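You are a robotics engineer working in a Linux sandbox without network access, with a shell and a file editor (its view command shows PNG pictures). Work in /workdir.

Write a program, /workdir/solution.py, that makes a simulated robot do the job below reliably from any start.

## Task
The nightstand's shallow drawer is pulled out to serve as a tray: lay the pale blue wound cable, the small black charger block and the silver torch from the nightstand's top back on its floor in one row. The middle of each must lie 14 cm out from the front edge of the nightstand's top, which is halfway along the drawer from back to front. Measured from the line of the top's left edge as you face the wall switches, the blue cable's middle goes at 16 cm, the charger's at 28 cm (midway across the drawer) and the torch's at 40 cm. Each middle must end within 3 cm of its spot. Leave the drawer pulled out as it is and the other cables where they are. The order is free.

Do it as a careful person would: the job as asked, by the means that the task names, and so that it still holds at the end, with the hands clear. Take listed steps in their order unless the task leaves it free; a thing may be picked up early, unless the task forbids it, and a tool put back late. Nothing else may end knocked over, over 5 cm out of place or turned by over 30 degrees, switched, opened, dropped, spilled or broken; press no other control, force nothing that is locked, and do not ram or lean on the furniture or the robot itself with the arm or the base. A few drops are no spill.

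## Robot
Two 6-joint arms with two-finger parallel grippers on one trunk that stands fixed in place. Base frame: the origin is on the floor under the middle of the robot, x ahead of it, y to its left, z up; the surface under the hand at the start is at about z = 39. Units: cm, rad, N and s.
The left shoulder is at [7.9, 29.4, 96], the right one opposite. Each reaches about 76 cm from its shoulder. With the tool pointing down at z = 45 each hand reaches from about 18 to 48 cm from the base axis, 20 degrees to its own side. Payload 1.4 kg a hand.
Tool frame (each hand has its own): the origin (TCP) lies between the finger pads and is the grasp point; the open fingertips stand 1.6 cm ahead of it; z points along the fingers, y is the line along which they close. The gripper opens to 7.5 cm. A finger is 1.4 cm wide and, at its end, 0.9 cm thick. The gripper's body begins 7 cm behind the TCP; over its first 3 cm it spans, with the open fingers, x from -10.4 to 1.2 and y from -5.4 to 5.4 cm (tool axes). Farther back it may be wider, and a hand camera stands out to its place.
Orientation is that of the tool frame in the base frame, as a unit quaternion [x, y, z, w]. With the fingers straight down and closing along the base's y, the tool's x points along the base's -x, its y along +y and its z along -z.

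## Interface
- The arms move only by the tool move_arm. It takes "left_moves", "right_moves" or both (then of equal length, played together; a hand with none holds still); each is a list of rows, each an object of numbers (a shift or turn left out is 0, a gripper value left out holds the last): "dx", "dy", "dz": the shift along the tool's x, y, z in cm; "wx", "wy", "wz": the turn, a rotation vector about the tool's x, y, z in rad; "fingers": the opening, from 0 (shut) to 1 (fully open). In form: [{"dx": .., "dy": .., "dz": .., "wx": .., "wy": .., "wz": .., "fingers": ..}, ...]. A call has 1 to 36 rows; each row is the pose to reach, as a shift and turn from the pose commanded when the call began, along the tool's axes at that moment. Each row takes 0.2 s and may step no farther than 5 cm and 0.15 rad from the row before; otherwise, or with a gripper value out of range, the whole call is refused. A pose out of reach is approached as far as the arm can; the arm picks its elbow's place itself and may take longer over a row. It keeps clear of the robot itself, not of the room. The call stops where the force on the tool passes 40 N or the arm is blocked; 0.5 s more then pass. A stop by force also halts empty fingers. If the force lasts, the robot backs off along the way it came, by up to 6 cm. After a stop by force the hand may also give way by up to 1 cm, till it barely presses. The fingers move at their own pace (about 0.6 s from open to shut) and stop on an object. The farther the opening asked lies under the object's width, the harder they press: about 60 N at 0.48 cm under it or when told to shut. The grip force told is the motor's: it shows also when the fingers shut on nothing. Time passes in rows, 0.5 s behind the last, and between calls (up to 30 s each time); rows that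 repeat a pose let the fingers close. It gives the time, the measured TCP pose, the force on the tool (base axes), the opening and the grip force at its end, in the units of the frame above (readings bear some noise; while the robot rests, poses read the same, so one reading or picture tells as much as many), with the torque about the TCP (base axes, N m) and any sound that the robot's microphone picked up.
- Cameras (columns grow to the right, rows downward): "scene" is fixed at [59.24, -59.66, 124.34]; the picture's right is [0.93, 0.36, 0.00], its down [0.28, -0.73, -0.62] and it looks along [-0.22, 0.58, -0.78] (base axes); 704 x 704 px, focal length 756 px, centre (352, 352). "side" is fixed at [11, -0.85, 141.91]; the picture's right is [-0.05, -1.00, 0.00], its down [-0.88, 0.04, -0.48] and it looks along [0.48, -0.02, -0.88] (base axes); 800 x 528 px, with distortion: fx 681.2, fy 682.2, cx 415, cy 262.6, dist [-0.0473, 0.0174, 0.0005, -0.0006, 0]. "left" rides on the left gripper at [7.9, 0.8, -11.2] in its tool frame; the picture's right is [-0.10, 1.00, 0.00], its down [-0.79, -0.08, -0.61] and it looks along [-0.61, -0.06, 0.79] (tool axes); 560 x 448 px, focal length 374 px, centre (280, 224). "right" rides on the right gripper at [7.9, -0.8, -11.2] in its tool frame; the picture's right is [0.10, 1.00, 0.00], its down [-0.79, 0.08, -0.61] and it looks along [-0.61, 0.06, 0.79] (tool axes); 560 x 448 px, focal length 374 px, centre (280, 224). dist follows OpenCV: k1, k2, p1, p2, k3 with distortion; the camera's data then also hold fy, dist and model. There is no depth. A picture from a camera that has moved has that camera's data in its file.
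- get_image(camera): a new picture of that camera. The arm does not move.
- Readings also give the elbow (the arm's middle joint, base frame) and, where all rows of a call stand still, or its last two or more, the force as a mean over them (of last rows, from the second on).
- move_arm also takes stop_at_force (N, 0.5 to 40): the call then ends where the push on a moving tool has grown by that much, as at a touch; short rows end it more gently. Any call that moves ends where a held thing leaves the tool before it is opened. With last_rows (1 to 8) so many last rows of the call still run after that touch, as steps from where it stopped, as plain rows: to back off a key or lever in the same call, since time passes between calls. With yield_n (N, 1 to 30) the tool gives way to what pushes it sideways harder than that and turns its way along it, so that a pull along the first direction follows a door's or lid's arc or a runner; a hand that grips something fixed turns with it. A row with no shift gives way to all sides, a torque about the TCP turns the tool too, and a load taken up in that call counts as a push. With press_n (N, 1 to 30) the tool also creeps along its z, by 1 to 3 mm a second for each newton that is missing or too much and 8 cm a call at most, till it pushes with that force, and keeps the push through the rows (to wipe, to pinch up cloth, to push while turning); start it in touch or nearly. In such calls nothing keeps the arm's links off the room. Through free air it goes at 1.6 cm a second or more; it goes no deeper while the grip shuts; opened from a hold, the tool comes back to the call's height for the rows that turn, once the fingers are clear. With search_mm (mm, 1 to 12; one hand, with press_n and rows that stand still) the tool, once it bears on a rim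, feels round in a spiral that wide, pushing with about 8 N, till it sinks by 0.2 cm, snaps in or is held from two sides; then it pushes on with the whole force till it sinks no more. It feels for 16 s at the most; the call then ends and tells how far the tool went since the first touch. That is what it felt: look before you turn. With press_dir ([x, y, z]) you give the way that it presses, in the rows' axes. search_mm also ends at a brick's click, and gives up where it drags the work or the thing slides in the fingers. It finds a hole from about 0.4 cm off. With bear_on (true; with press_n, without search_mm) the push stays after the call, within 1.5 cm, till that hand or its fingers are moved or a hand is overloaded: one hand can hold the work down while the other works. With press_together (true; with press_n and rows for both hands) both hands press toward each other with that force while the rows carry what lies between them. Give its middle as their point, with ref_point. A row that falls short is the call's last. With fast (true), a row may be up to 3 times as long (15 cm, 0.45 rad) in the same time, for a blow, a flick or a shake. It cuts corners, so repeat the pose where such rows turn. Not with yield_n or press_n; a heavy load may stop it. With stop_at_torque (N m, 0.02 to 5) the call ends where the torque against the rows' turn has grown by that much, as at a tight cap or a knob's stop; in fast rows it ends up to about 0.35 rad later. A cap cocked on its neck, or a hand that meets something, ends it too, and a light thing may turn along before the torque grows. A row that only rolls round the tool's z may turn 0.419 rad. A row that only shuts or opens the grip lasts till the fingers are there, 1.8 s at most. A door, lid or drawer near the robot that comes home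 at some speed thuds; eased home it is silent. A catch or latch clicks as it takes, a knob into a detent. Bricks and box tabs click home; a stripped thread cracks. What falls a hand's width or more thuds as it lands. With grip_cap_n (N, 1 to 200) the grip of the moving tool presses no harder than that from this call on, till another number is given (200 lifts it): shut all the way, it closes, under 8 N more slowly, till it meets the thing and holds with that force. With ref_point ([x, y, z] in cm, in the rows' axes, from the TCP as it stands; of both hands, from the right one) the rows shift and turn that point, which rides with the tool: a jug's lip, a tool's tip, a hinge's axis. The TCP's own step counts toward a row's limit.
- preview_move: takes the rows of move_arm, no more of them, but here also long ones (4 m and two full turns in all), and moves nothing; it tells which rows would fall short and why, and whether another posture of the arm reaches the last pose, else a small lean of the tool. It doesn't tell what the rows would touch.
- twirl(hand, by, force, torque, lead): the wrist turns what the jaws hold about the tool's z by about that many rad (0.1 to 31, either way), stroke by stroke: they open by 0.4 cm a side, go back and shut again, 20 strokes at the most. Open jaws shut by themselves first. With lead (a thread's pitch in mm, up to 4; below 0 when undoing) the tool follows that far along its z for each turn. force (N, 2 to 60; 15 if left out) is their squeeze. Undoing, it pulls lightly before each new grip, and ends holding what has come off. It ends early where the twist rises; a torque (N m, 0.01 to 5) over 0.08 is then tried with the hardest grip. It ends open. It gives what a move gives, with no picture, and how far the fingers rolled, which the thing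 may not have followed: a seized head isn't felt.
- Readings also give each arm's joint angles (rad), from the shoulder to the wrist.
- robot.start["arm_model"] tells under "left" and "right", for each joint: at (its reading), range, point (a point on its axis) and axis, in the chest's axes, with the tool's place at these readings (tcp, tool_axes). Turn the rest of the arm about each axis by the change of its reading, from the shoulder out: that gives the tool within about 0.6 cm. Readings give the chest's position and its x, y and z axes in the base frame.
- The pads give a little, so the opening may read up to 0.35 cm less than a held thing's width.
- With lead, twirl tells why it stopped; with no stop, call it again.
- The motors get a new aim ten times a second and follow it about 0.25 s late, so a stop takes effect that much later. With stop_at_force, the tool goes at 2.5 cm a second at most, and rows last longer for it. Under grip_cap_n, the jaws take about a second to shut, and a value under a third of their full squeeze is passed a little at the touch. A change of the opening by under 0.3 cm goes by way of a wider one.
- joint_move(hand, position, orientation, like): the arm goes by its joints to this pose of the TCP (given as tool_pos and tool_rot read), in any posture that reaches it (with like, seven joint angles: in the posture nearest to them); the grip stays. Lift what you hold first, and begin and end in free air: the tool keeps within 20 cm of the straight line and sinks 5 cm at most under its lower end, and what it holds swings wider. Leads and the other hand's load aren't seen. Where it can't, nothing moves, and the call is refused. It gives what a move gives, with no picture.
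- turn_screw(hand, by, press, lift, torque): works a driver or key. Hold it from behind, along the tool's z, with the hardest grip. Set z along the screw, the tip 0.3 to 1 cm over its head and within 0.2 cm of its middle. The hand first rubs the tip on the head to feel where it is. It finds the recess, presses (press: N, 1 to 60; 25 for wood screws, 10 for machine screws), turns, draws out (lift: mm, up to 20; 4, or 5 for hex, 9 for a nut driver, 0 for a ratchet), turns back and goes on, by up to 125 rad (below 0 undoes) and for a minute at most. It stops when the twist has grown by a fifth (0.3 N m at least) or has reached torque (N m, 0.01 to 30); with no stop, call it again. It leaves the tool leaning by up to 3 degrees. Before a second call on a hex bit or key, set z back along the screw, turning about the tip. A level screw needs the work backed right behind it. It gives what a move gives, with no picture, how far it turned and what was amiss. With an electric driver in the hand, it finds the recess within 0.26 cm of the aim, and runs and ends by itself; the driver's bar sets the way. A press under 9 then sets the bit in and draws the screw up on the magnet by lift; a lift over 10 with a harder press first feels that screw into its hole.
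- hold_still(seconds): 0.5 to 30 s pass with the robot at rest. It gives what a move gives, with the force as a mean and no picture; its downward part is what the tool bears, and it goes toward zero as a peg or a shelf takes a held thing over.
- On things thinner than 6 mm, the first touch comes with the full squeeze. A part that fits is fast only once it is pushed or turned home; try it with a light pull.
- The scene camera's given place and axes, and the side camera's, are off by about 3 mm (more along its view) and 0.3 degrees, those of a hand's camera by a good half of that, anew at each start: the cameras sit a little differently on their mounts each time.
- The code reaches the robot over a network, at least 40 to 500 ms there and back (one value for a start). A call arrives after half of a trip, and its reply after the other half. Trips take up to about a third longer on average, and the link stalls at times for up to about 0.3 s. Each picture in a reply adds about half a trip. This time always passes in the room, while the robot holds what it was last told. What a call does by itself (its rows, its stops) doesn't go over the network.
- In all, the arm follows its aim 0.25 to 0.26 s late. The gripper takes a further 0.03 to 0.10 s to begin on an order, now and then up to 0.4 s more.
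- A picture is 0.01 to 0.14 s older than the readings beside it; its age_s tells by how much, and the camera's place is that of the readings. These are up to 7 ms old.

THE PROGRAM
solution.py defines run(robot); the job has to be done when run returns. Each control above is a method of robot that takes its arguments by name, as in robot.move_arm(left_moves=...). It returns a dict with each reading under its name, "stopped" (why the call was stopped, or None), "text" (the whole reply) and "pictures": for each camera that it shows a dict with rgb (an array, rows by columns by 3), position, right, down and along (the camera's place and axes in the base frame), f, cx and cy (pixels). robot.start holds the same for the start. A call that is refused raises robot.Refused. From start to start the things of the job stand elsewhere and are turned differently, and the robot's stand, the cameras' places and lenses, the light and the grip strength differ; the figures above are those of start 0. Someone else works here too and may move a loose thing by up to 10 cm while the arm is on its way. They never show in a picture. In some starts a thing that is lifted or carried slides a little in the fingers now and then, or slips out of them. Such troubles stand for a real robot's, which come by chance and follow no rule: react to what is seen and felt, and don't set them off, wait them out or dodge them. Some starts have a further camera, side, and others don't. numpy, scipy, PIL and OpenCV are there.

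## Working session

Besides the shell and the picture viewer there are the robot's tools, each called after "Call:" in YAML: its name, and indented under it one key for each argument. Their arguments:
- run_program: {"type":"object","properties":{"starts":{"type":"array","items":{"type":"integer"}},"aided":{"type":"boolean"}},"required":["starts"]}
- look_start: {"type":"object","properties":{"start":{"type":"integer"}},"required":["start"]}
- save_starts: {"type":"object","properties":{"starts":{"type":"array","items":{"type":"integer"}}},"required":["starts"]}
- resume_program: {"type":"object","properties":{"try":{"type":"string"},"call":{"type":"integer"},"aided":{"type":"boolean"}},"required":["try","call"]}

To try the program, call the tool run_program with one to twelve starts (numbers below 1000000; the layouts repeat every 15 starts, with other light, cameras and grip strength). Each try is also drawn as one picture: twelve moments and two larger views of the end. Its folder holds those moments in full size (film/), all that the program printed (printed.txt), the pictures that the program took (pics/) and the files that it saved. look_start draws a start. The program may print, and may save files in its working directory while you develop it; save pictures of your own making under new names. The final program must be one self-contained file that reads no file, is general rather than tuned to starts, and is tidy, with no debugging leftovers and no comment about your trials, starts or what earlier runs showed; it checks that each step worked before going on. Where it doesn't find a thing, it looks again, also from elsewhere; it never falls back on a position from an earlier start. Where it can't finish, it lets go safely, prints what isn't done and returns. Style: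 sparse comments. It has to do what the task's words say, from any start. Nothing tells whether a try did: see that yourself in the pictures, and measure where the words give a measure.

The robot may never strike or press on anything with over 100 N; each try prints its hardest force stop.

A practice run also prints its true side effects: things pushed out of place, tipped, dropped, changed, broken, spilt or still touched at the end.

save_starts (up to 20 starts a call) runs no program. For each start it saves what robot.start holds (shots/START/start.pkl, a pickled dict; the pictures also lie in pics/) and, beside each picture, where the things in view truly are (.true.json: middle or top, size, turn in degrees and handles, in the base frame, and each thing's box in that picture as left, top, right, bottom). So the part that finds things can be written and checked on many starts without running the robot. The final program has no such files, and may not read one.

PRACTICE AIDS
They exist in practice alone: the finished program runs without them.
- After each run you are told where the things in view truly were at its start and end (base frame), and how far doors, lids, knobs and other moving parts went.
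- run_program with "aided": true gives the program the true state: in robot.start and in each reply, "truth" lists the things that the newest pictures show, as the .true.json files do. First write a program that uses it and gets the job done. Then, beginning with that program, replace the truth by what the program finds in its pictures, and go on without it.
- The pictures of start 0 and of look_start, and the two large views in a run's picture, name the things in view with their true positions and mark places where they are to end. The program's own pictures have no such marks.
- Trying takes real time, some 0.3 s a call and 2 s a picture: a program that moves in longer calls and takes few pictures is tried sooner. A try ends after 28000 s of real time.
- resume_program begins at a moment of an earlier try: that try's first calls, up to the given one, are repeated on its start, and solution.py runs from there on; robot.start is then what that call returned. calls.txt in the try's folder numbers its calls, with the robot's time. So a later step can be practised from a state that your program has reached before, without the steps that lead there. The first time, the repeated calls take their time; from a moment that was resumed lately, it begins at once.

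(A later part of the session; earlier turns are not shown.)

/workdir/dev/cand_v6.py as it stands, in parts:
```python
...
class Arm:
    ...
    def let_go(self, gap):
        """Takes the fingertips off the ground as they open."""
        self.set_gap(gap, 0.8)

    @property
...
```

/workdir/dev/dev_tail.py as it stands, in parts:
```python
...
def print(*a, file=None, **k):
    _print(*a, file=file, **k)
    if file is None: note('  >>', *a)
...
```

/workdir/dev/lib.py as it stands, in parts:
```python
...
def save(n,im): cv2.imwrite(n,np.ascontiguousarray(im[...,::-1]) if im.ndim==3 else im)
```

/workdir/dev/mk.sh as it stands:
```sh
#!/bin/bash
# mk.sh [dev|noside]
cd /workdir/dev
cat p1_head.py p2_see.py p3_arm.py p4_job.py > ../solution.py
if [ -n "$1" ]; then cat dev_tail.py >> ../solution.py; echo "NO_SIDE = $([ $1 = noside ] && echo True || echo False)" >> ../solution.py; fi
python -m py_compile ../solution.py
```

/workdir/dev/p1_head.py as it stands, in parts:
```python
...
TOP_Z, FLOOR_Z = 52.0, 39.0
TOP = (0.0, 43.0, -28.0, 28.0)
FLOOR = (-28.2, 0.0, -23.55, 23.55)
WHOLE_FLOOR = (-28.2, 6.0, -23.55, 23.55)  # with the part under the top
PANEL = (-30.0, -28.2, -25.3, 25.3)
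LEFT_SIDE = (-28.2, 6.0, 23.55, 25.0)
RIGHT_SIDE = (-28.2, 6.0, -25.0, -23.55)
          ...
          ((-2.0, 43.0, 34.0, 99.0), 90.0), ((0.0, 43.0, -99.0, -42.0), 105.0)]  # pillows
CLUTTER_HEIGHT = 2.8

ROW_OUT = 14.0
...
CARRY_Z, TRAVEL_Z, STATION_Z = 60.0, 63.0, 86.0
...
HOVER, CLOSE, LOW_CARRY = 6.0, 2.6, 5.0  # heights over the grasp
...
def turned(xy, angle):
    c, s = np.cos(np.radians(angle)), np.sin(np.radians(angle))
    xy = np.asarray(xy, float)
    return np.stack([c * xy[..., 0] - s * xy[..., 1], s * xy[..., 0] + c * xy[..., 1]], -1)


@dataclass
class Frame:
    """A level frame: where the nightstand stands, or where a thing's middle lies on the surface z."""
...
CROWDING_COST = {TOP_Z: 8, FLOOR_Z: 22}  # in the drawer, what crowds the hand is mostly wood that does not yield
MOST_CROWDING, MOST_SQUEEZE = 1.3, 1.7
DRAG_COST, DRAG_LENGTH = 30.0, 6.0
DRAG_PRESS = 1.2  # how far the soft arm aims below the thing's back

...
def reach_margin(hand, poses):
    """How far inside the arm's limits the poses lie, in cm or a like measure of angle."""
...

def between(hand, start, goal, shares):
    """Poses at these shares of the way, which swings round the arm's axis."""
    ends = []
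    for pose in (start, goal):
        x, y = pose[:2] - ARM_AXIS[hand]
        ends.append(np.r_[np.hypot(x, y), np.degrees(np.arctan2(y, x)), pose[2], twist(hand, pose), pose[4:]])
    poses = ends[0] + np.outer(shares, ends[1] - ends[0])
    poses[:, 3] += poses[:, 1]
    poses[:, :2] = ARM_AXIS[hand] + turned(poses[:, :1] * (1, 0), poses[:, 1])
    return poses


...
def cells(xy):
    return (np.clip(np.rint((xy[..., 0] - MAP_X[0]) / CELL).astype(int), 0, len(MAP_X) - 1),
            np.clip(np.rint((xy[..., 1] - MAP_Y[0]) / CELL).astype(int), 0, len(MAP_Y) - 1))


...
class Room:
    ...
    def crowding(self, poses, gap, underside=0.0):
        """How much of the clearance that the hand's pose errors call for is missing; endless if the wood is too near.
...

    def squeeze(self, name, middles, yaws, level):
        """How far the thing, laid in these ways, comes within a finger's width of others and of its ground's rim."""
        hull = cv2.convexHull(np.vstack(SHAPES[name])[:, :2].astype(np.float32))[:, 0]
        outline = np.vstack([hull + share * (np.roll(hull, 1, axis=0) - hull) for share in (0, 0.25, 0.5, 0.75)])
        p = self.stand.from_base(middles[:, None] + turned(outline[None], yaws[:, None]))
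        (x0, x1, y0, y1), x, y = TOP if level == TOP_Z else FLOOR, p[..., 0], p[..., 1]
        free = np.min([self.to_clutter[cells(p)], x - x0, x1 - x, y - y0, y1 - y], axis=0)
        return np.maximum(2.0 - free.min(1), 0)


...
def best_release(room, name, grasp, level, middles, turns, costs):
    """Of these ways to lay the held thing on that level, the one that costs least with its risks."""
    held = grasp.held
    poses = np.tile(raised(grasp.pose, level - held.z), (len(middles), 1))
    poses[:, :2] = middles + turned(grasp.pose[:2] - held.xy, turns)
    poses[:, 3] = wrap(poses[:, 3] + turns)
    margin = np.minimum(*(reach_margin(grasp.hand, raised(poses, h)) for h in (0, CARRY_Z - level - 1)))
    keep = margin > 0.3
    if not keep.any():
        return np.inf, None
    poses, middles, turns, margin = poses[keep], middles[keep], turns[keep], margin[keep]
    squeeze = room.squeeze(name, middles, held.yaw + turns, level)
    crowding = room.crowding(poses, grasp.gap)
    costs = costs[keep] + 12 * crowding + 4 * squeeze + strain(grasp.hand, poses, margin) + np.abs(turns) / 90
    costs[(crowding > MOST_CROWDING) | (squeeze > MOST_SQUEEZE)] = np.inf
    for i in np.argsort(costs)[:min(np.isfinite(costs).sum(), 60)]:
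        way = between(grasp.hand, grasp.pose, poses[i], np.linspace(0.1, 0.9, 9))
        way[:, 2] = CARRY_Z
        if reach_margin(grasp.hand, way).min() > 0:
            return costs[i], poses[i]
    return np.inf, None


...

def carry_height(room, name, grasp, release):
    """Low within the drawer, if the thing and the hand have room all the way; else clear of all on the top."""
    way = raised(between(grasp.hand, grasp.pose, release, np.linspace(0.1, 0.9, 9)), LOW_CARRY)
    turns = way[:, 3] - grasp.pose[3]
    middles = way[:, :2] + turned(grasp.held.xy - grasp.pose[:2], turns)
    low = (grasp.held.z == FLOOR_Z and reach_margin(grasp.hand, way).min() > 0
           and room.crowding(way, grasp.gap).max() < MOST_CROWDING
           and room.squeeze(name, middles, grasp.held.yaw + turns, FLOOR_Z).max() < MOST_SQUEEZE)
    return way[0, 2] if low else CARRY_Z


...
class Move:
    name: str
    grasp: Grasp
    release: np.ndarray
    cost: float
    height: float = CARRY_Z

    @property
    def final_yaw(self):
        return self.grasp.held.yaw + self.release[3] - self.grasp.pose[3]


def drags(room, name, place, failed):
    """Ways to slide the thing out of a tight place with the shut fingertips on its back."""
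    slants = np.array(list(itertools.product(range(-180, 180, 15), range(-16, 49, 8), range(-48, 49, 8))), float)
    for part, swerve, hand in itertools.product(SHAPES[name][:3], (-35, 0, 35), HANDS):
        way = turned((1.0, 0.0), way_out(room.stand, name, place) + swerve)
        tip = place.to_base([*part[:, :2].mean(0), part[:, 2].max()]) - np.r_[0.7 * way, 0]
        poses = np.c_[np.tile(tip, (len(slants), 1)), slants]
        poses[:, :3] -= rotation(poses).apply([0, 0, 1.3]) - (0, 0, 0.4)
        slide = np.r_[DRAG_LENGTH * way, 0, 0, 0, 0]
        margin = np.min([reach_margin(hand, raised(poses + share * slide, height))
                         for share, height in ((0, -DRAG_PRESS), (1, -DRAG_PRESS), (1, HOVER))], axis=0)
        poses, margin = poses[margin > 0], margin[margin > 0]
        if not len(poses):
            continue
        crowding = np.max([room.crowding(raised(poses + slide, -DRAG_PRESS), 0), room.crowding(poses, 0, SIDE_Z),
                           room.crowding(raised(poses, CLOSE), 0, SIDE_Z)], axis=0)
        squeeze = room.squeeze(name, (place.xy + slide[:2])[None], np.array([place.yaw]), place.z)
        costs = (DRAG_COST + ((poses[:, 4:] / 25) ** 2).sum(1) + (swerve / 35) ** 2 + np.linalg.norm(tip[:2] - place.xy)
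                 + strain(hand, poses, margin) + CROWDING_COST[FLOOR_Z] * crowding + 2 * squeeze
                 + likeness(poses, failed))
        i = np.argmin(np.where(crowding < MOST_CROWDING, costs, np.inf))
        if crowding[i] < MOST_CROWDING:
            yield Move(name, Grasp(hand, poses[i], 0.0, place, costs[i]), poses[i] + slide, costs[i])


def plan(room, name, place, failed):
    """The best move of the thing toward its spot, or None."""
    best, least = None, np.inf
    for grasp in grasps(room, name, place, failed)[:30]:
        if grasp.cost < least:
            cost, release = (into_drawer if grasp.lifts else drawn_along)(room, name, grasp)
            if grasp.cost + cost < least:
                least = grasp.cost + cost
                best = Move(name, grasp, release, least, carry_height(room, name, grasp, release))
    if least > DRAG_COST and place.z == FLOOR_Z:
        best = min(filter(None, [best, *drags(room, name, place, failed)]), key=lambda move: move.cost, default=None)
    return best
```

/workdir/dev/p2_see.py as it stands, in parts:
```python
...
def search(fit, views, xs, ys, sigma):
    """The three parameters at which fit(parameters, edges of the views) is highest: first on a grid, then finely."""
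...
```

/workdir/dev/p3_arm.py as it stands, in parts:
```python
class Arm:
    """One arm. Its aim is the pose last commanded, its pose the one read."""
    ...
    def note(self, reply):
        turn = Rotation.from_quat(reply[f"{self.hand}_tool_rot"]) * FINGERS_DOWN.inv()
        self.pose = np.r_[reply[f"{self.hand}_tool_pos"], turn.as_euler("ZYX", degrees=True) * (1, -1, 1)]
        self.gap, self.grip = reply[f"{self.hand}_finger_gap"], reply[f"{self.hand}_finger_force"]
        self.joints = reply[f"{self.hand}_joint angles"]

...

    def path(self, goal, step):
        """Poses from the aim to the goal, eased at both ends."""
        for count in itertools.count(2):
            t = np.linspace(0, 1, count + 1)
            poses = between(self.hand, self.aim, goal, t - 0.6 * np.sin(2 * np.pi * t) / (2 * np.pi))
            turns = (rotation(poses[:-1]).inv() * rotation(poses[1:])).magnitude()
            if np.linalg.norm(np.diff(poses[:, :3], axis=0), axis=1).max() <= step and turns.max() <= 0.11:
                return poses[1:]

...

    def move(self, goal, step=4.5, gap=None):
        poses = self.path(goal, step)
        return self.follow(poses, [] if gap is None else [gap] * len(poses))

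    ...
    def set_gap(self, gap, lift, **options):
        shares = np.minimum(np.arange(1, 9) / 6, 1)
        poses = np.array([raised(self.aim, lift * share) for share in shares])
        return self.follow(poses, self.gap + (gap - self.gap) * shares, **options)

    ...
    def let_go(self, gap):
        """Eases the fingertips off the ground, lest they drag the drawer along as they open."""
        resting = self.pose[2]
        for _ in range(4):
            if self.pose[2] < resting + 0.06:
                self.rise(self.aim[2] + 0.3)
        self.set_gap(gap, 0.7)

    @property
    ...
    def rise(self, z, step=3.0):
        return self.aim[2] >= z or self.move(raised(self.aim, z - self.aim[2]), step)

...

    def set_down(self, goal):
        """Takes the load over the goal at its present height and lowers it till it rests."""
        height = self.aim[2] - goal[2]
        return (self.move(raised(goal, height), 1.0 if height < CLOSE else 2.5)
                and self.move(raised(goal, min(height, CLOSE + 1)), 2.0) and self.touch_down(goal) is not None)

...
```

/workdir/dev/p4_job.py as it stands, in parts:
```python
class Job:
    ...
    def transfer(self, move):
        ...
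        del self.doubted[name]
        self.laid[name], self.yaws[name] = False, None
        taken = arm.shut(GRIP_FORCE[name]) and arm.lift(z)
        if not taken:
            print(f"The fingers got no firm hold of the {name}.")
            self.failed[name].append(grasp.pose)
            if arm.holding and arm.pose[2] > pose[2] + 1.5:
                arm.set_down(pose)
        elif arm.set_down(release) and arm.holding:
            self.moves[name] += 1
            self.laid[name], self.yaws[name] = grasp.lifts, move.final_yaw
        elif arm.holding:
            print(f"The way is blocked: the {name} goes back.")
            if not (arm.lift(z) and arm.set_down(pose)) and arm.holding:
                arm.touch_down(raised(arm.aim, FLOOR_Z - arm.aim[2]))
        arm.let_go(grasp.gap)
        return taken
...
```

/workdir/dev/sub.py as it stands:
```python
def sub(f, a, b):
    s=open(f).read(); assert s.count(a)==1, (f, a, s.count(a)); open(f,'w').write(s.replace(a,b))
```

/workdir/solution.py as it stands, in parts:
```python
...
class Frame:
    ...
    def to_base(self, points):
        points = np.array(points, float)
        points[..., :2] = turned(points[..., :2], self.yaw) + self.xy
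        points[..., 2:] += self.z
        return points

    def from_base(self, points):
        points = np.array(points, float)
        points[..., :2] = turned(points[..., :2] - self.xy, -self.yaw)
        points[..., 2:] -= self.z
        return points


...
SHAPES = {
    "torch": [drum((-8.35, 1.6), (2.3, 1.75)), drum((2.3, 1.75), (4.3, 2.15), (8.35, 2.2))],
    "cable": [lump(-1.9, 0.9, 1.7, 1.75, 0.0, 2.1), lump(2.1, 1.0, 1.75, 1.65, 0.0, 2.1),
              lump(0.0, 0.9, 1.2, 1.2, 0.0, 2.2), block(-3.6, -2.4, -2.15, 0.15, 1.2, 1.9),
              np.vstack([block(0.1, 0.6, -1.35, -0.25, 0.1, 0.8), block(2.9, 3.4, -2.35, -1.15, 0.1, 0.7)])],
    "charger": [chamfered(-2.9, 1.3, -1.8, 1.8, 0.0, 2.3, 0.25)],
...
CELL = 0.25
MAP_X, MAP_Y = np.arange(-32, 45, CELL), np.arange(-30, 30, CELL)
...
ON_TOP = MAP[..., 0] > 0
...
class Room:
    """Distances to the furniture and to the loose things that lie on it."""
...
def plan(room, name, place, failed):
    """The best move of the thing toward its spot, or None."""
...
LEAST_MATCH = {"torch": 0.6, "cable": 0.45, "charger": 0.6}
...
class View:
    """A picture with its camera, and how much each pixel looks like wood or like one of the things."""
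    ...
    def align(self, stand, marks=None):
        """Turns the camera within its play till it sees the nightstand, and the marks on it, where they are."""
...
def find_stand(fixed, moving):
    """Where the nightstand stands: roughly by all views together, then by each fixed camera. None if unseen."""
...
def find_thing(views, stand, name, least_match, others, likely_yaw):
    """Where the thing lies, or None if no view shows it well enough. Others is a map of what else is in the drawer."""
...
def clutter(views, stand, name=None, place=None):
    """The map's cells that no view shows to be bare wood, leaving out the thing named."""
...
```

Call:
resume_program:
  try: "076_start150009"
  call: 61
  aided: true

```text
start 150009: the program ran to its end; ended at 96 s after 6 calls; force stops 0; side effects: hank was pushed out of place; picture: runs/077_start150009/film.png
truly, at the start (base frame, cm): charger middle [56.7, 12.0, 53.1], turned -90.0 degrees; nightstand drawer top [38.0, 5.0, 39.0], turned -90.0 degrees; torch middle [62.3, -11.5, 54.2], turned 0.0 degrees; wound cable middle [58.7, 20.9, 52.9], turned 130.0 degrees; wound cable middle [60.4, -2.1, 53.4], turned -139.0 degrees; wound cable middle [46.8, -12.9, 40.1], turned -90.0 degrees; small plug middle [61.8, 5.3, 52.3], turned 123.0 degrees; nightstand drawer middle [40.0, 5.0, 41.9], slid to 30.0 (shut 0.0, open 30.0); nightstand drawer ring middle [20.8, 5.0, 43.5], turned to 0.0 degrees (shut 0.0, open 100.0); wide plug middle [73.3, -8.2, 52.4], turned -171.0 degrees; handset middle [36.4, -52.7, 60.6], turned -90.0 degrees
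truly, at the end (base frame, cm): charger middle [56.7, 12.0, 53.1], turned -90.0 degrees; nightstand drawer top [38.0, 5.0, 39.0], turned -90.0 degrees; torch middle [52.8, -7.5, 53.8], turned 27.0 degrees; wound cable middle [58.7, 20.9, 52.9], turned 130.0 degrees; wound cable middle [58.8, 0.4, 53.4], turned 176.0 degrees; small plug middle [61.8, 5.3, 52.3], turned 123.0 degrees; wound cable middle [46.8, -12.9, 40.1], turned -90.0 degrees; wide plug middle [73.3, -8.2, 52.4], turned -171.0 degrees; nightstand drawer middle [40.0, 5.0, 41.9], slid to 30.0 (shut 0.0, open 30.0); charging cable middle [80.0, 7.9, 52.3]; telephone line middle [66.9, -42.9, 54.4]; nightstand drawer ring middle [20.8, 5.0, 43.5], turned to 0.0 degrees (shut 0.0, open 100.0); telephone line middle [92.7, -24.4, 51.7]; telephone line bundle middle [90.3, -28.7, 49.5], turned -107.0 degrees
truly, parts that move: nightstand drawer slides from 0 (shut) to 300 (open) mm: 300 at the start, 300 to 300 on the way, 300 at the end; nightstand drawer ring turns from 0 (shut) to 100 (open) degrees: 0 at the start, 0 to 0 on the way, 0 at the end; night light switch turns from -4 (shut) to 4 (open) degrees: -4.5 at the start, -4.5 to -4.5 on the way, -4.5 at the end; window bed lamp switch turns from -4 (shut) to 4 (open) degrees: -4.5 at the start, -4.5 to -4.5 on the way, -4.5 at the end; wall bed lamp switch turns from -4 (shut) to 4 (open) degrees: -4.5 at the start, -4.5 to -4.5 on the way, -4.5 at the end
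[ 54.9 -11.8  59.9   7.8  21.3   6.4] 2.77 59.6
lifted torch {'centre': [58.8, -11.0, 60.1], 'size': [16.7, 4.4, 4.4], 'yaw': 13.0, 'tilt': 12}
lifted wound cable {'centre': [60.4, -2.1, 53.4], 'size': [9.6, 5.4, 2.7], 'yaw': -139.0, 'tilt': 0}
14
4 [52.5 -9.1 60.8 14.8 23.8  6.4] 0.02 46.2
4 torch {'centre': [52.8, -7.5, 53.8], 'size': [16.7, 4.4, 4.4], 'yaw': 27.0, 'tilt': 36}
4 wound cable {'centre': [58.8, 0.4, 53.4], 'size': [9.6, 5.4, 2.7], 'yaw': 176.0, 'tilt': 0}
The right arm was stopped: stopped in row 1 (right hand): the held thing left the tool; the commanded pose is now the measured one
6 [52.3 -9.1 60.9 15.  23.5  6.3] 0.02 46.0
6 torch {'centre': [52.8, -7.5, 53.8], 'size': [16.7, 4.4, 4.4], 'yaw': 27.0, 'tilt': 36}
6 wound cable {'centre': [58.8, 0.4, 53.4], 'size': [9.6, 5.4, 2.7], 'yaw': 176.0, 'tilt': 0}
```

```bash
cd /workdir/dev; cat p1_head.py p2_see.py p3_arm.py > ../solution.py; cat >> ../solution.py <<'E'

np.set_printoptions(precision=2, suppress=True)
def show(r, tag):
    for t in r.get('truth', []):
        if t['name'] == 'torch':
            print(tag, t['name'], {k: t[k] for k in t if k in ('centre', 'yaw', 'tilt')})
def run(robot):
    arm = Arm(robot, 'right')
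    print(arm.pose, arm.gap, arm.grip)
    show(robot.get_image(camera='right'), 'shut')
    for i in range(6):
        r = robot.hold_still(seconds=1.0); arm.note(r)
        print(r['time'], arm.gap, arm.grip)
    show(robot.get_image(camera='right'), 'held')
    arm.aim = arm.pose.copy()
    arm.rise(arm.pose[2] + 3, 1.5)
    for i in range(6):
        r = robot.hold_still(seconds=1.0); arm.note(r)
        print(r['time'], arm.pose, arm.gap, arm.grip)
        if i in (0, 5): show(robot.get_image(camera='right'), 'lifted')
    robot.get_image(camera='scene')
E
```

```text
(no output)
```

Call:
resume_program:
  try: "076_start150009"
  call: 58
  aided: true

```text
start 150009: the program ran to its end; ended at 108 s after 18 calls; force stops 0; side effects: torch is still touched; picture: runs/078_start150009/film.png
truly, at the start (base frame, cm): charger middle [56.7, 12.0, 53.1], turned -90.0 degrees; nightstand drawer top [38.0, 5.0, 39.0], turned -90.0 degrees; torch middle [62.3, -11.5, 54.2], turned 0.0 degrees; wound cable middle [58.7, 20.9, 52.9], turned 130.0 degrees; wound cable middle [60.4, -2.1, 53.4], turned -139.0 degrees; wound cable middle [46.8, -12.9, 40.1], turned -90.0 degrees; small plug middle [61.8, 5.3, 52.3], turned 123.0 degrees; nightstand drawer middle [40.0, 5.0, 41.9], slid to 30.0 (shut 0.0, open 30.0); nightstand drawer ring middle [20.8, 5.0, 43.5], turned to 0.0 degrees (shut 0.0, open 100.0); wide plug middle [73.3, -8.2, 52.4], turned -171.0 degrees; handset middle [36.4, -52.7, 60.6], turned -90.0 degrees
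truly, at the end (base frame, cm): charger middle [56.7, 12.0, 53.1], turned -90.0 degrees; nightstand drawer top [38.0, 5.0, 39.0], turned -90.0 degrees; torch middle [58.5, -11.1, 54.5], turned 13.0 degrees; wound cable middle [58.7, 20.9, 52.9], turned 130.0 degrees; wound cable middle [60.4, -2.1, 53.4], turned -139.0 degrees; wound cable middle [46.8, -12.9, 40.1], turned -90.0 degrees; wide plug middle [73.3, -8.2, 52.4], turned -171.0 degrees; small plug middle [61.8, 5.3, 52.3], turned 123.0 degrees; nightstand drawer middle [40.0, 5.0, 41.9], slid to 30.0 (shut 0.0, open 30.0); charging cable middle [80.0, 7.9, 52.3]; telephone line middle [66.9, -42.9, 54.4]; nightstand drawer ring middle [20.8, 5.0, 43.5], turned to 0.0 degrees (shut 0.0, open 100.0); telephone line bundle middle [90.3, -28.7, 49.5], turned -107.0 degrees; telephone line middle [92.7, -24.4, 51.7]; handset middle [36.4, -52.7, 60.6], turned -90.0 degrees
truly, parts that move: nightstand drawer slides from 0 (shut) to 300 (open) mm: 300 at the start, 300 to 300 on the way, 300 at the end; nightstand drawer ring turns from 0 (shut) to 100 (open) degrees: 0 at the start, 0 to 0 on the way, 0 at the end; night light switch turns from -4 (shut) to 4 (open) degrees: -4.5 at the start, -4.5 to -4.5 on the way, -4.5 at the end; window bed lamp switch turns from -4 (shut) to 4 (open) degrees: -4.5 at the start, -4.5 to -4.5 on the way, -4.5 at the end; wall bed lamp switch turns from -4 (shut) to 4 (open) degrees: -4.5 at the start, -4.5 to -4.5 on the way, -4.5 at the end
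[ 56.37 -11.15  53.73   7.48  23.62   6.89] 2.76 60.0
shut torch {'centre': [60.4, -10.5, 54.3], 'yaw': 13.0, 'tilt': 11}
89.4 2.76 59.3
90.9 2.76 59.7
92.5 2.76 59.8
94.0 2.76 59.3
95.6 2.76 59.6
97.1 2.76 59.6
held torch {'centre': [60.4, -10.5, 54.3], 'yaw': 13.0, 'tilt': 11}
99.7 [ 54.52 -11.8   54.23   7.81  21.26   6.37] 2.76 59.3
lifted torch {'centre': [58.5, -11.1, 54.5], 'yaw': 13.0, 'tilt': 12}
101.3 [ 54.52 -11.8   54.25   7.81  21.26   6.37] 2.76 59.5
102.9 [ 54.52 -11.8   54.26   7.81  21.26   6.37] 2.76 59.0
104.5 [ 54.53 -11.79  54.27   7.81  21.26   6.37] 2.76 59.4
106.1 [ 54.53 -11.79  54.28   7.81  21.26   6.37] 2.76 60.1
107.6 [ 54.54 -11.79  54.29   7.81  21.26   6.37] 2.76 60.2
lifted torch {'centre': [58.5, -11.1, 54.5], 'yaw': 13.0, 'tilt': 12}
```

```bash
cd /workdir/runs; python - <<'E'
import glob,re,os,collections
rows=[]
for d in sorted(glob.glob('*_start*')):
    n=int(d[:3]); 
    if not os.path.exists(d+'/printed.txt'): continue
    t=open(d+'/printed.txt').read()
    if 'one:' not in t: continue
    s=int(d.split('start')[1])
    rows.append((n,s,t.count('left the tool'),t.count('no firm hold'),t.count('Not done')))
rows=[r for r in rows if r[0]>=35]
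print(len(rows),'tries', sum(r[2]>0 for r in rows),'with slips', sum(r[2] for r in rows),'slips', sum(r[3] for r in rows),'no hold')
print([(r[0],r[1],r[1]%15,r[2],r[3],r[4]) for r in rows if r[2] or r[4]])
E
grep -l "left the tool" */trace.txt | wc -l
for f in $(grep -l "left the tool" */trace.txt | tail -40); do python - "$f" <<'E'
import sys,re
L=open(sys.argv[1]).read().split('\n')
out=[]
for i,l in enumerate(L):
    if 'left the tool' in l:
        j=i; c=[]; 
        while j>0 and 'sight' not in L[j]:
            if 'carry' in L[j]: c.append(L[j].split()[-1])
            j-=1
        g=[x.split()[1] for x in L[j:i] if x.startswith('  gap ')]
        out.append(f"gap{g[:1]} z{c[::-1]} row{re.search(r'row (\d+)',l).group(1) if 'row' in l else ''}")
print(sys.argv[1][:-10], *out)
E
done
```

```text
159 tries 45 with slips 62 slips 41 no hold
[(36, 50012, 2, 1, 1, 0), (36, 50017, 7, 2, 1, 0), (42, 50022, 12, 2, 1, 0), (42, 61202, 2, 1, 0, 0), (42, 61205, 5, 1, 0, 0), (42, 61207, 7, 1, 0, 0), (43, 61209, 9, 1, 1, 0), (43, 61210, 10, 1, 0, 0), (43, 61212, 12, 1, 0, 0), (43, 61214, 14, 1, 1, 0), (43, 82506, 6, 1, 1, 0), (43, 82507, 7, 1, 0, 0), (43, 82509, 9, 1, 1, 0), (45, 82507, 7, 1, 0, 0), (46, 50022, 12, 2, 2, 0), (46, 61210, 10, 2, 0, 1), (46, 61212, 12, 1, 0, 0), (47, 50023, 13, 0, 0, 1), (47, 61201, 1, 0, 0, 2), (48, 61201, 1, 1, 2, 1), (48, 61203, 3, 0, 0, 2), (48, 61204, 4, 0, 0, 1), (50, 61201, 1, 3, 3, 0), (50, 61202, 2, 2, 1, 1), (50, 61204, 4, 0, 0, 1), (50, 61207, 7, 1, 1, 1), (50, 61209, 9, 1, 0, 0), (50, 61211, 11, 0, 0, 1), (51, 61201, 1, 1, 2, 0), (53, 50017, 7, 1, 0, 0), (53, 50022, 12, 3, 1, 0), (54, 90000, 0, 1, 1, 0), (54, 90007, 7, 1, 1, 0), (54, 90008, 8, 4, 1, 0), (54, 90011, 11, 1, 1, 0), (63, 61214, 14, 1, 1, 0), (63, 90008, 8, 1, 1, 0), (64,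 120006, 6, 1, 1, 0), (64, 120014, 14, 1, 3, 0), (65, 130019, 14, 1, 0, 0), (66, 135001, 1, 1, 1, 0), (66, 135006, 6, 2, 1, 0), (68, 2016, 6, 1, 0, 0), (68, 61211, 11, 1, 1, 0), (70, 150009, 9, 2, 0, 0), (70, 150010, 10, 2, 2, 0), (70, 150011, 11, 1, 1, 0), (72, 135006, 6, 2, 1, 0), (72, 160011, 6, 1, 0, 0), (76, 150009, 9, 2, 1, 0), (76, 150010, 10, 1, 0, 0)]
52
022_start3005 gap['1.97'] z[] row4
023_start35 gap[] z[] row5
025_start35 gap['2.01'] z[] row4
027_start35 gap['2.76'] z[] row4
030_start30 gap['3.46'] z['56'] row4
030_start35 gap[] z[] row8
034_start12 gap['2.93'] z['54', '59', '61'] row15 gap['2.46'] z[] row4
045_start82507 gap[] z[] row6
046_start50022 gap['2.93'] z['43'] row14 gap['2.34'] z[] row4
046_start61210 gap['2.93'] z['43'] row5 gap['2.42'] z['56', '60'] row10
046_start61212 gap['2.89'] z['43'] row5
048_start61201 gap['2.91'] z[] row4
050_start61201 gap['2.89'] z['56'] row4 gap['2.43'] z[] row4 gap['2.56'] z['45'] row1
050_start61202 gap['2.91'] z['55'] row4 gap['2.88'] z['43', '46'] row1
050_start61207 gap['3.56'] z[] row4
050_start61209 gap[] z[] row3
051_start61201 gap['2.56'] z['57'] row1
053_start50017 gap[] z[] row4
053_start50022 gap['2.91'] z['54', '59'] row10 gap['2.5'] z[] row4 gap['2.59'] z['56', '60', '60'] row7
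057_start0 gap['4.8'] z[] row2
057_start11 gap['5.02'] z[] row2
057_start2 gap['4.34'] z['57', '60'] row8 gap['2.59'] z[] row4 gap['4.1'] z['56', '59', '61'] row4 gap[] z[] row5 gap['4.57'] z['57', '60', '62'] row21
057_start8 gap['3.73'] z['56', '60', '61'] row8
058_start13 gap[] z[] row5 gap[] z[] row8
058_start2 gap[] z[] row3 gap[] z[] row5 gap['5.05'] z[] row9
059_start2 gap['2.67'] z['57'] row2
062_start50022 gap['2.56'] z['57', '60'] row21 gap[] z[] row4 gap[] z[] row8 gap['2.58'] z['56', '60'] row19 gap['2.36'] z[] row4 gap['2.2'] z[] row4
062_start61214 gap['1.91'] z[] row4 gap[] z[] row8 gap['0.0'] z[] row1 gap[] z[] row5
062_start90000 gap['2.62'] z[] row4 gap['2.73'] z[] row4 gap['2.63'] z[] row4
063_start61214 gap['2.89'] z[] row4
063_start90008 gap['2.91'] z['55'] row4
065_start130019 gap['2.96'] z['43'] row2
066_start135001 gap['2.87'] z[] row4
066_start135006 gap['2.92'] z['54'] row4 gap['2.89'] z['43', '47'] row2
068_start2016 gap['2.9'] z['43', '46', '46'] row1
068_start61211 gap['2.9'] z['43'] row4
072_start135006 gap['2.89'] z['55', '59', '61'] row14 gap['2.93'] z['43', '44'] row2
072_start160011 gap['3.01'] z['57', '60', '60'] row13
076_start150009 gap['2.85'] z['55', '59'] row10 gap['3.09'] z['56', '60', '61', '45'] row2
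076_start150010 gap['2.84'] z['54', '58'] row16
```

```bash
cd /workdir/dev; python - <<'E'
from sub import sub
f='p1_head.py'
sub(f,'''WHOLE_FLOOR = (-28.2, 6.0, -23.55, 23.55)  # with the part under the top
''','''WHOLE_FLOOR = (-28.2, 6.0, -23.55, 23.55)  # with the part under the top
TOP_AND_FLOOR = (-28.2, 43.0, -25.0, 25.0)
''')
sub(f,'''def between(hand, start, goal, shares):
    """Poses at these shares of the way, which swings round the arm's axis."""
''','''def between(hand, start, goal, shares, detour=(0, 0)):
    """Poses at these shares of the way round the arm's axis. The detour adds to the bearing and the twist halfway."""
''')
sub(f,'''    poses[:, 3] += poses[:, 1]
''','''    poses[:, [1, 3]] += np.outer(4 * shares * (1 - shares), detour)
    poses[:, 3] += poses[:, 1]
''')
sub(f,'''    def squeeze(self, name, middles, yaws, level):
        """How far the thing, laid in these ways, comes within a finger's width of others and of its ground's rim."""
''','''    def squeeze(self, name, middles, yaws, ground, wanted=2.0):
        """How much of the room wanted the thing lacks, laid in these ways, to others and to its ground's rim."""
''')
sub(f,'''        (x0, x1, y0, y1), x, y = TOP if level == TOP_Z else FLOOR, p[..., 0], p[..., 1]
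        free = np.min([self.to_clutter[cells(p)], x - x0, x1 - x, y - y0, y1 - y], axis=0)
        return np.maximum(2.0 - free.min(1), 0)
''','''        (x0, x1, y0, y1), x, y = ground, p[..., 0], p[..., 1]
        free = np.min([self.to_clutter[cells(p)], x - x0, x1 - x, y - y0, y1 - y], axis=0)
        return np.maximum(wanted - free.min(1), 0)
''')
sub(f,'''CLUTTER_HEIGHT = 2.8
''','''GROUNDS = {TOP_Z: TOP, FLOOR_Z: FLOOR}
CLUTTER_HEIGHT = 2.8
''')
sub(f,"room.squeeze(name, middles, held.yaw + turns, level)","room.squeeze(name, middles, held.yaw + turns, GROUNDS[level])")
sub(f,"np.array([place.yaw]), place.z)","np.array([place.yaw]), GROUNDS[place.z])")
s=open(f).read()
a=s.index('def carry_height'); b=s.index('@dataclass\nclass Move')
s=s[:a]+'''def carry(room, name, grasp, release):
    """The way's height and detour: low within the drawer, if there is room; else high, and wide of other things."""
    def along(z, detour, ground, wanted):
        way = between(grasp.hand, grasp.pose, release, np.linspace(0.1, 0.9, 9), detour)
        way[:, 2] = z
        turns = way[:, 3] - grasp.pose[3]
        middles = way[:, :2] + turned(grasp.held.xy - grasp.pose[:2], turns)
        clear = reach_margin(grasp.hand, way).min() > 0 and room.crowding(way, grasp.gap).max() < MOST_CROWDING
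        return room.squeeze(name, middles, grasp.held.yaw + turns, ground, wanted) + (0 if clear else np.inf)

    def risk(detour):
        return np.mean(along(CARRY_Z, detour, TOP_AND_FLOOR, WIDE_BERTH) ** 2) + np.sum(np.square(detour) / (50, 900))

    low = grasp.pose[2] + LOW_CARRY
    if not grasp.lifts or grasp.held.z == FLOOR_Z and along(low, (0, 0), FLOOR, 2.0).max() < MOST_SQUEEZE:
        return low, (0, 0)
    return CARRY_Z, min(itertools.product((0, -3, 3, -6, 6), (0, -12, 12, -24, 24)), key=risk)


'''+s[b:]
open(f,'w').write(s)
sub(f,'''    height: float = CARRY_Z
''','''    height: float = CARRY_Z
    detour: tuple = (0, 0)
''')
sub(f,"least, carry_height(room, name, grasp, release))","least, *carry(room, name, grasp, release))")
sub(f,'''MOST_CROWDING, MOST_SQUEEZE = 1.3, 1.7
''','''MOST_CROWDING, MOST_SQUEEZE = 1.3, 1.7
WIDE_BERTH = 5.0  # a load that falls farther than this from other things leaves them alone
''')
f='p3_arm.py'
sub(f,"def path(self, goal, step):","def path(self, goal, step, detour):")
sub(f,"np.sin(2 * np.pi * t) / (2 * np.pi))","np.sin(2 * np.pi * t) / (2 * np.pi), detour)")
sub(f,'''    def move(self, goal, step=4.5, gap=None):
        poses = self.path(goal, step)''','''    def move(self, goal, step=4.5, gap=None, detour=(0, 0)):
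        poses = self.path(goal, step, detour)''')
sub(f,"def set_down(self, goal):","def set_down(self, goal, detour=(0, 0)):")
sub(f,"1.0 if height < CLOSE else 2.5)","1.0 if height < CLOSE else 2.5, detour=detour)")
sub('p4_job.py',"elif arm.set_down(release) and arm.holding:","elif arm.set_down(release, move.detour) and arm.holding:")
E
./mk.sh; awk 'length>120' ../solution.py; cat ../runs/070_start150009/pics/006_scene.json | head -c 600; ls ../runs | awk -F_start '{print $1}' | uniq -c | tail -22 | tr '\n' ' '; ls ../runs/064_start120012/pics | head -14
```

```text
{"position": [39.7, -66.95, 103.34], "right": [0.9995, -0.0307, 0.0], "down": [-0.0168, -0.5488, -0.8358], "along": [0.0256, 0.8354, -0.549], "f": 682.6, "cx": 352.0, "cy": 352.0, "age_s": 0.1}      4 057       4 058       5 059       1 060       1 061       4 062       6 063      12 064       8 065       6 066      10 067       6 068       5 069      12 070       1 071       5 072       1 073       1 074       1 075       4 076       1 077       1 078 000_left.json
000_left.png
000_right.json
000_right.png
000_scene.json
000_scene.png
000_side.json
000_side.png
006_scene.json
006_scene.png
007_side.json
007_side.png
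012_right.json
012_right.png
```

```bash
cd /workdir/dev; cat > detours.py <<'E'
import sys, json, glob, time, pickle, os
sys.path.insert(0,'/workdir')
from solution import *
from PIL import Image
from multiprocessing import Pool
np.set_printoptions(precision=1, suppress=True)
def load(d, n):
    p=json.load(open(f'{d}/pics/{n}.json')); p['rgb']=np.array(Image.open(f'{d}/pics/{n}.png').convert('RGB')); return View(p)
def one(d):
    views=[load(d,'006_scene'),load(d,'007_side')]
    stand=find_stand(views,[]); views=[v.align(stand) for v in views]
    others=clutter(views,stand)&~ON_TOP
    out=[]; S=3
    img=np.full((len(MAP_X)*S//2,len(MAP_Y)*S//2,3),255,np.uint8)
    cl=cv2.resize(clutter(views,stand).astype(np.uint8),img.shape[1::-1],interpolation=cv2.INTER_NEAREST); img[cl>0]=90
    def px(p):
        q=stand.from_base(p); return np.int32(np.c_[(q[:,1]-MAP_Y[0]),(q[:,0]-MAP_X[0])]/CELL*S/2)
    for r in (TOP,FLOOR): cv2.polylines(img,[px(stand.to_base([(r[0],r[2]),(r[0],r[3]),(r[1],r[3]),(r[1],r[2])]))],True,(0,0,0))
    for name,col in (('torch',(255,0,0)),('cable',(0,0,255)),('charger',(0,160,0))):
        place=find_thing(views,stand,name,LEAST_MATCH[name],others,None)
        room=Room(stand,clutter(views,stand,name,place)); t=time.time()
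        m=plan(room,name,place,[]); t=time.time()-t
        ex=[]
        for det in ((0,0),m.detour):
            way=between(m.grasp.hand,m.grasp.pose,m.release,np.linspace(0,1,11),det); turns=way[:,3]-m.grasp.pose[3]
            mid=way[:,:2]+turned(m.grasp.held.xy-m.grasp.pose[:2],turns)
            ex.append(5-room.squeeze(name,mid,m.grasp.held.yaw+turns,TOP_AND_FLOOR,5.0))
        hull=cv2.convexHull(np.vstack(SHAPES[name])[:,:2].astype(np.float32))[:,0]
        for c,a in zip(mid,m.grasp.held.yaw+turns): cv2.polylines(img,[px(c+turned(hull,a))],True,col)
        out.append(f"{d[-6:]} {name[:5]} {m.detour} {t:.1f}s {ex[0][::2]} -> {ex[1][::2]}")
    return out,img[::-1,::-1]
ds=[f'../runs/070_start{150000+i}' for i in range(12)]+[f'../runs/064_start{120012+i}' for i in range(3)]
with Pool(4) as P: R=P.map(one,ds)
for o,_ in R: print(*o,sep='\n')
Image.fromarray(np.vstack([np.hstack([r[1] for r in R[i:i+5]]) for i in (0,5,10)])).save('detours.png')
E
nproc; OMP_NUM_THREADS=1 python detours.py
```

```text
2
150000 torch (-6, 0) 5.8s [2.8 0.8 0.  0.2 0.  5. ] -> [2.8 1.1 0.4 0.  0.9 5. ]
150000 cable (3, 24) 3.0s [1.5 0.  0.  0.5 4.3 5. ] -> [1.5 1.  2.1 2.1 4.8 5. ]
150000 charg (6, 12) 0.8s [1.2 0.  0.  3.5 5.  5. ] -> [1.2 0.2 3.  5.  5.  5. ]
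150001 torch (-3, -12) 4.8s [-0.3  1.3  0.   0.   0.   2.5] -> [-0.3  2.6  0.   0.   0.   2.5]
150001 cable (-6, 0) 0.9s [0.  0.  0.  0.  3.2 5. ] -> [0.  0.  0.  1.5 4.2 5. ]
150001 charg (-6, 12) 1.0s [2.8 0.  0.  1.  4.5 5. ] -> [2.8 0.  0.2 4.  5.  5. ]
150002 torch (6, -12) 5.5s [-1.5  0.   0.   0.   2.8  5. ] -> [-1.5  0.   0.   2.5  5.   5. ]
150002 cable (3, -12) 1.3s [3.  2.1 3.5 5.  5.  5. ] -> [3.  3.6 5.  5.  5.  5. ]
150002 charg (0, 0) 0.7s [3.2 5.  5.  5.  5.  5. ] -> [3.2 5.  5.  5.  5.  5. ]
150003 torch (3, 0) 4.7s [-2.2  0.   0.   0.   3.6  5. ] -> [-2.2  0.   0.   0.5  4.1  5. ]
150003 cable (3, 0) 1.3s [3.4 3.6 3.5 5.  5.  5. ] -> [3.4 4.6 5.  5.  5.  5. ]
150003 charg (0, 0) 0.7s [3.3 5.  5.  5.  5.  5. ] -> [3.3 5.  5.  5.  5.  5. ]
150004 torch (6, 0) 6.2s [1.  1.2 0.  0.  3.6 5. ] -> [1.  0.  0.  3.1 5.  5. ]
150004 cable (-6, -24) 0.9s [1.3 0.  0.  2.  5.  5. ] -> [1.3 0.4 2.8 5.  5.  5. ]
150004 charg (0, 0) 0.9s [5. 5. 5. 5. 5. 5.] -> [5. 5. 5. 5. 5. 5.]
150005 torch (6, -12) 5.2s [-1.5  0.   0.   0.   2.8  5. ] -> [-1.5  0.4  0.   2.5  5.   5. ]
150005 cable (6, -12) 1.2s [2.2 0.7 1.1 4.3 5.  5. ] -> [2.2 3.8 4.3 5.  5.  5. ]
150005 charg (-3, 0) 1.6s [2.2 5.  5.  5.  5.  5. ] -> [2.2 5.  5.  5.  5.  5. ]
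150006 torch (6, -12) 5.7s [-3.   2.3  0.   0.   4.1  5. ] -> [-3.   1.8  0.   3.4  5.   5. ]
150006 cable (3, 0) 1.4s [4.9 3.5 2.9 5.  5.  5. ] -> [4.9 5.  5.  5.  5.  5. ]
150006 charg (-3, 0) 1.0s [1.3 4.9 5.  5.  5.  5. ] -> [1.3 5.  5.  5.  5.  5. ]
150007 torch (3, -12) 5.8s [0.5 2.8 0.  0.  4.2 5. ] -> [0.5 1.5 0.  2.3 5.  5. ]
150007 cable (6, 12) 2.1s [2.3 1.2 2.3 5.  5.  5. ] -> [2.3 4.3 5.  5.  5.  5. ]
150007 charg (0, 0) 0.5s [2.5 5.  5.  5.  5.  5. ] -> [2.5 5.  5.  5.  5.  5. ]
150008 torch (6, 0) 5.0s [1.9 0.8 0.  0.  3.7 5. ] -> [1.9 0.  0.  3.  5.  5. ]
150008 cable (3, 0) 0.6s [3.9 2.3 2.7 4.7 5.  5. ] -> [3.9 3.5 4.  5.  5.  5. ]
150008 charg (0, 0) 0.6s [4.2 5.  5.  5.  5.  5. ] -> [4.2 5.  5.  5.  5.  5. ]
150009 torch (6, 0) 5.5s [2.8 0.  0.  2.  5.  5. ] -> [2.8 0.  3.1 3.9 5.  5. ]
150009 cable (3, 0) 1.8s [3.2 2.  2.5 5.  5.  5. ] -> [3.2 3.5 4.1 5.  5.  5. ]
150009 charg (0, 0) 0.8s [3.3 5.  5.  5.  5.  5. ] -> [3.3 5.  5.  5.  5.  5. ]
150010 torch (6, 0) 4.1s [-2.9  0.9  0.   0.   0.   4.2] -> [-2.9  0.7  0.   0.5  0.   4.2]
150010 cable (-6, -12) 2.1s [2.6 0.  0.  0.  3.5 5. ] -> [2.6 0.  0.  1.8 4.8 5. ]
150010 charg (-6, 0) 0.7s [1.  0.  0.  2.2 5.  5. ] -> [1.  0.  1.5 5.  5.  5. ]
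150011 torch (6, -12) 5.7s [-1.6  2.2  0.   0.   3.5  5. ] -> [-1.6  2.   0.   2.6  5.   5. ]
150011 cable (6, -12) 1.0s [2.5 1.  3.  5.  5.  5. ] -> [2.5 3.8 4.  5.  5.  5. ]
150011 charg (0, 0) 1.9s [2.2 5.  5.  5.  5.  5. ] -> [2.2 5.  5.  5.  5.  5. ]
120012 torch (-3, -12) 4.3s [0.9 1.8 0.  0.4 4.8 5. ] -> [0.9 2.  0.8 0.  3.1 5. ]
120012 cable (3, 0) 1.0s [3.9 2.5 2.2 4.6 5.  5. ] -> [3.9 4.  4.1 5.  5.  5. ]
120012 charg (-3, 0) 0.6s [1.  4.7 5.  5.  5.  5. ] -> [1. 5. 5. 5. 5. 5.]
120013 torch (-6, -12) 2.7s [1.8 0.6 0.  0.  0.  4.2] -> [1.8 2.7 0.  0.  0.  4.2]
120013 cable (-6, 24) 0.9s [0.2 0.  0.  1.  4.5 5. ] -> [0.2 0.  0.5 4.  5.  5. ]
120013 charg (-6, 0) 0.8s [2.8 0.  0.  2.5 5.  5. ] -> [2.8 0.  2.  5.  5.  5. ]
120014 torch (6, -12) 3.2s [0.2 0.2 0.  0.  4.3 5. ] -> [0.2 0.2 0.  3.9 5.  5. ]
120014 cable (6, 0) 1.5s [2.8 1.  1.8 4.5 5.  5. ] -> [2.8 4.  4.1 5.  5.  5. ]
120014 charg (-3, 0) 0.5s [1.2 4.5 5.  5.  5.  5. ] -> [1.2 5.  5.  5.  5.  5. ]
```

View /workdir/dev/detours.png

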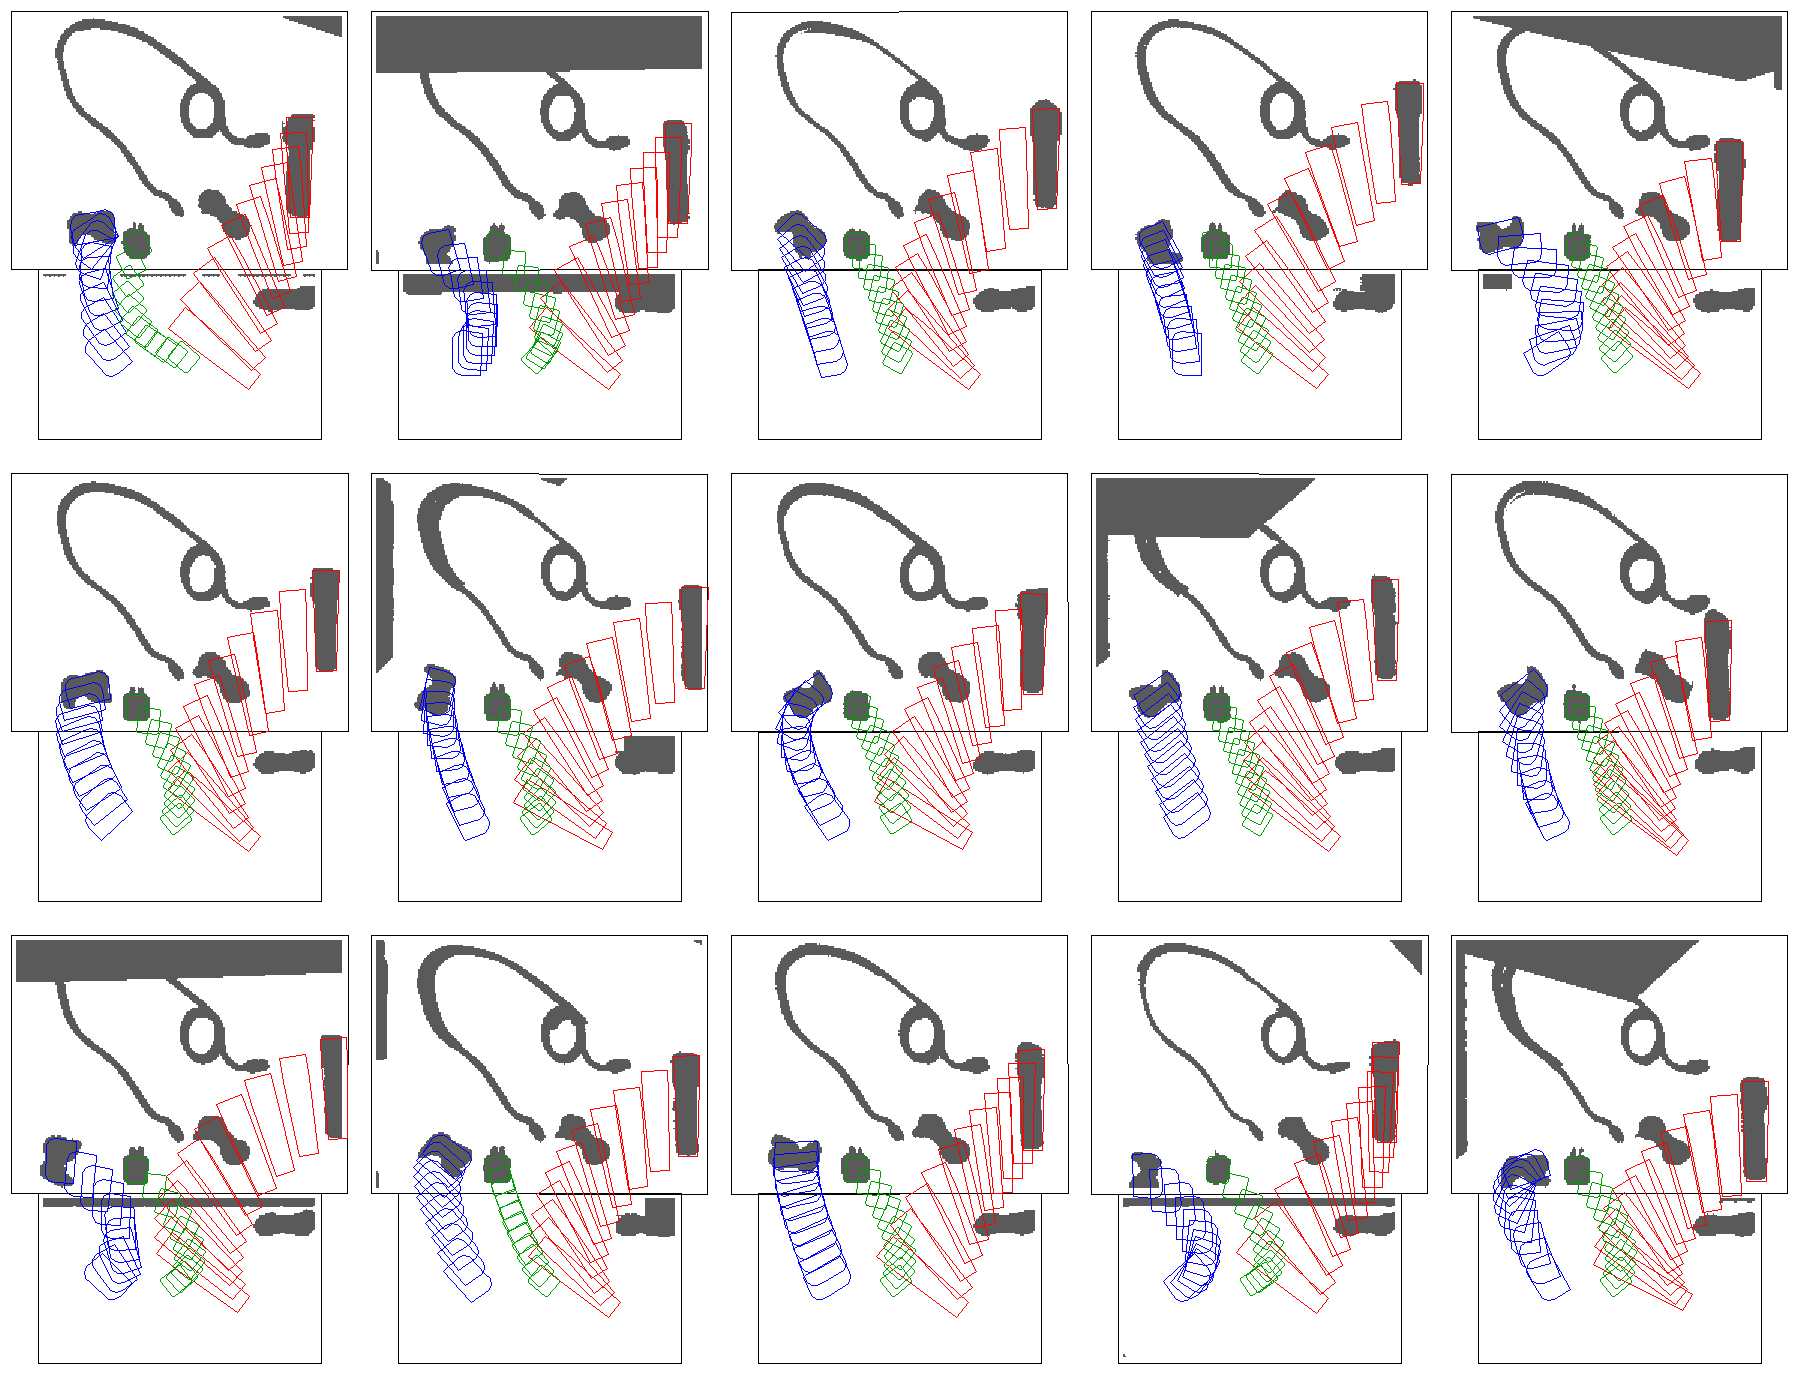

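```bash
cd /workdir/dev; mkdir -p old/detour; cp p1_head.py p3_arm.py p4_job.py old/detour/; cp old/v6/p1_head.py old/v6/p3_arm.py old/v6/p4_job.py .; python - <<'E'
from sub import sub
sub('p3_arm.py', '''        """Takes the fingertips off the ground as they open."""
        self.set_gap(gap, 0.8)
''', '''        """Eases the fingertips off the ground, lest they drag the drawer along as they open."""
        resting = self.pose[2]
        for _ in range(4):
            if self.pose[2] < resting + 0.06:
                self.rise(self.aim[2] + 0.3)
        self.set_gap(gap, 0.7)
''')
E
./mk.sh; diff cand_v6.py ../solution.py; cp ../solution.py cand_v7.py; mkdir -p old/v7; cp p1_head.py p2_see.py p3_arm.py p4_job.py old/v7; md5sum ../solution.py
```

```text
819,820c819,824
<         """Takes the fingertips off the ground as they open."""
<         self.set_gap(gap, 0.8)
---
>         """Eases the fingertips off the ground, lest they drag the drawer along as they open."""
>         resting = self.pose[2]
>         for _ in range(4):
>             if self.pose[2] < resting + 0.06:
>                 self.rise(self.aim[2] + 0.3)
>         self.set_gap(gap, 0.7)
6ea34332cda9fbc02de3d60431286093  ../solution.py
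```

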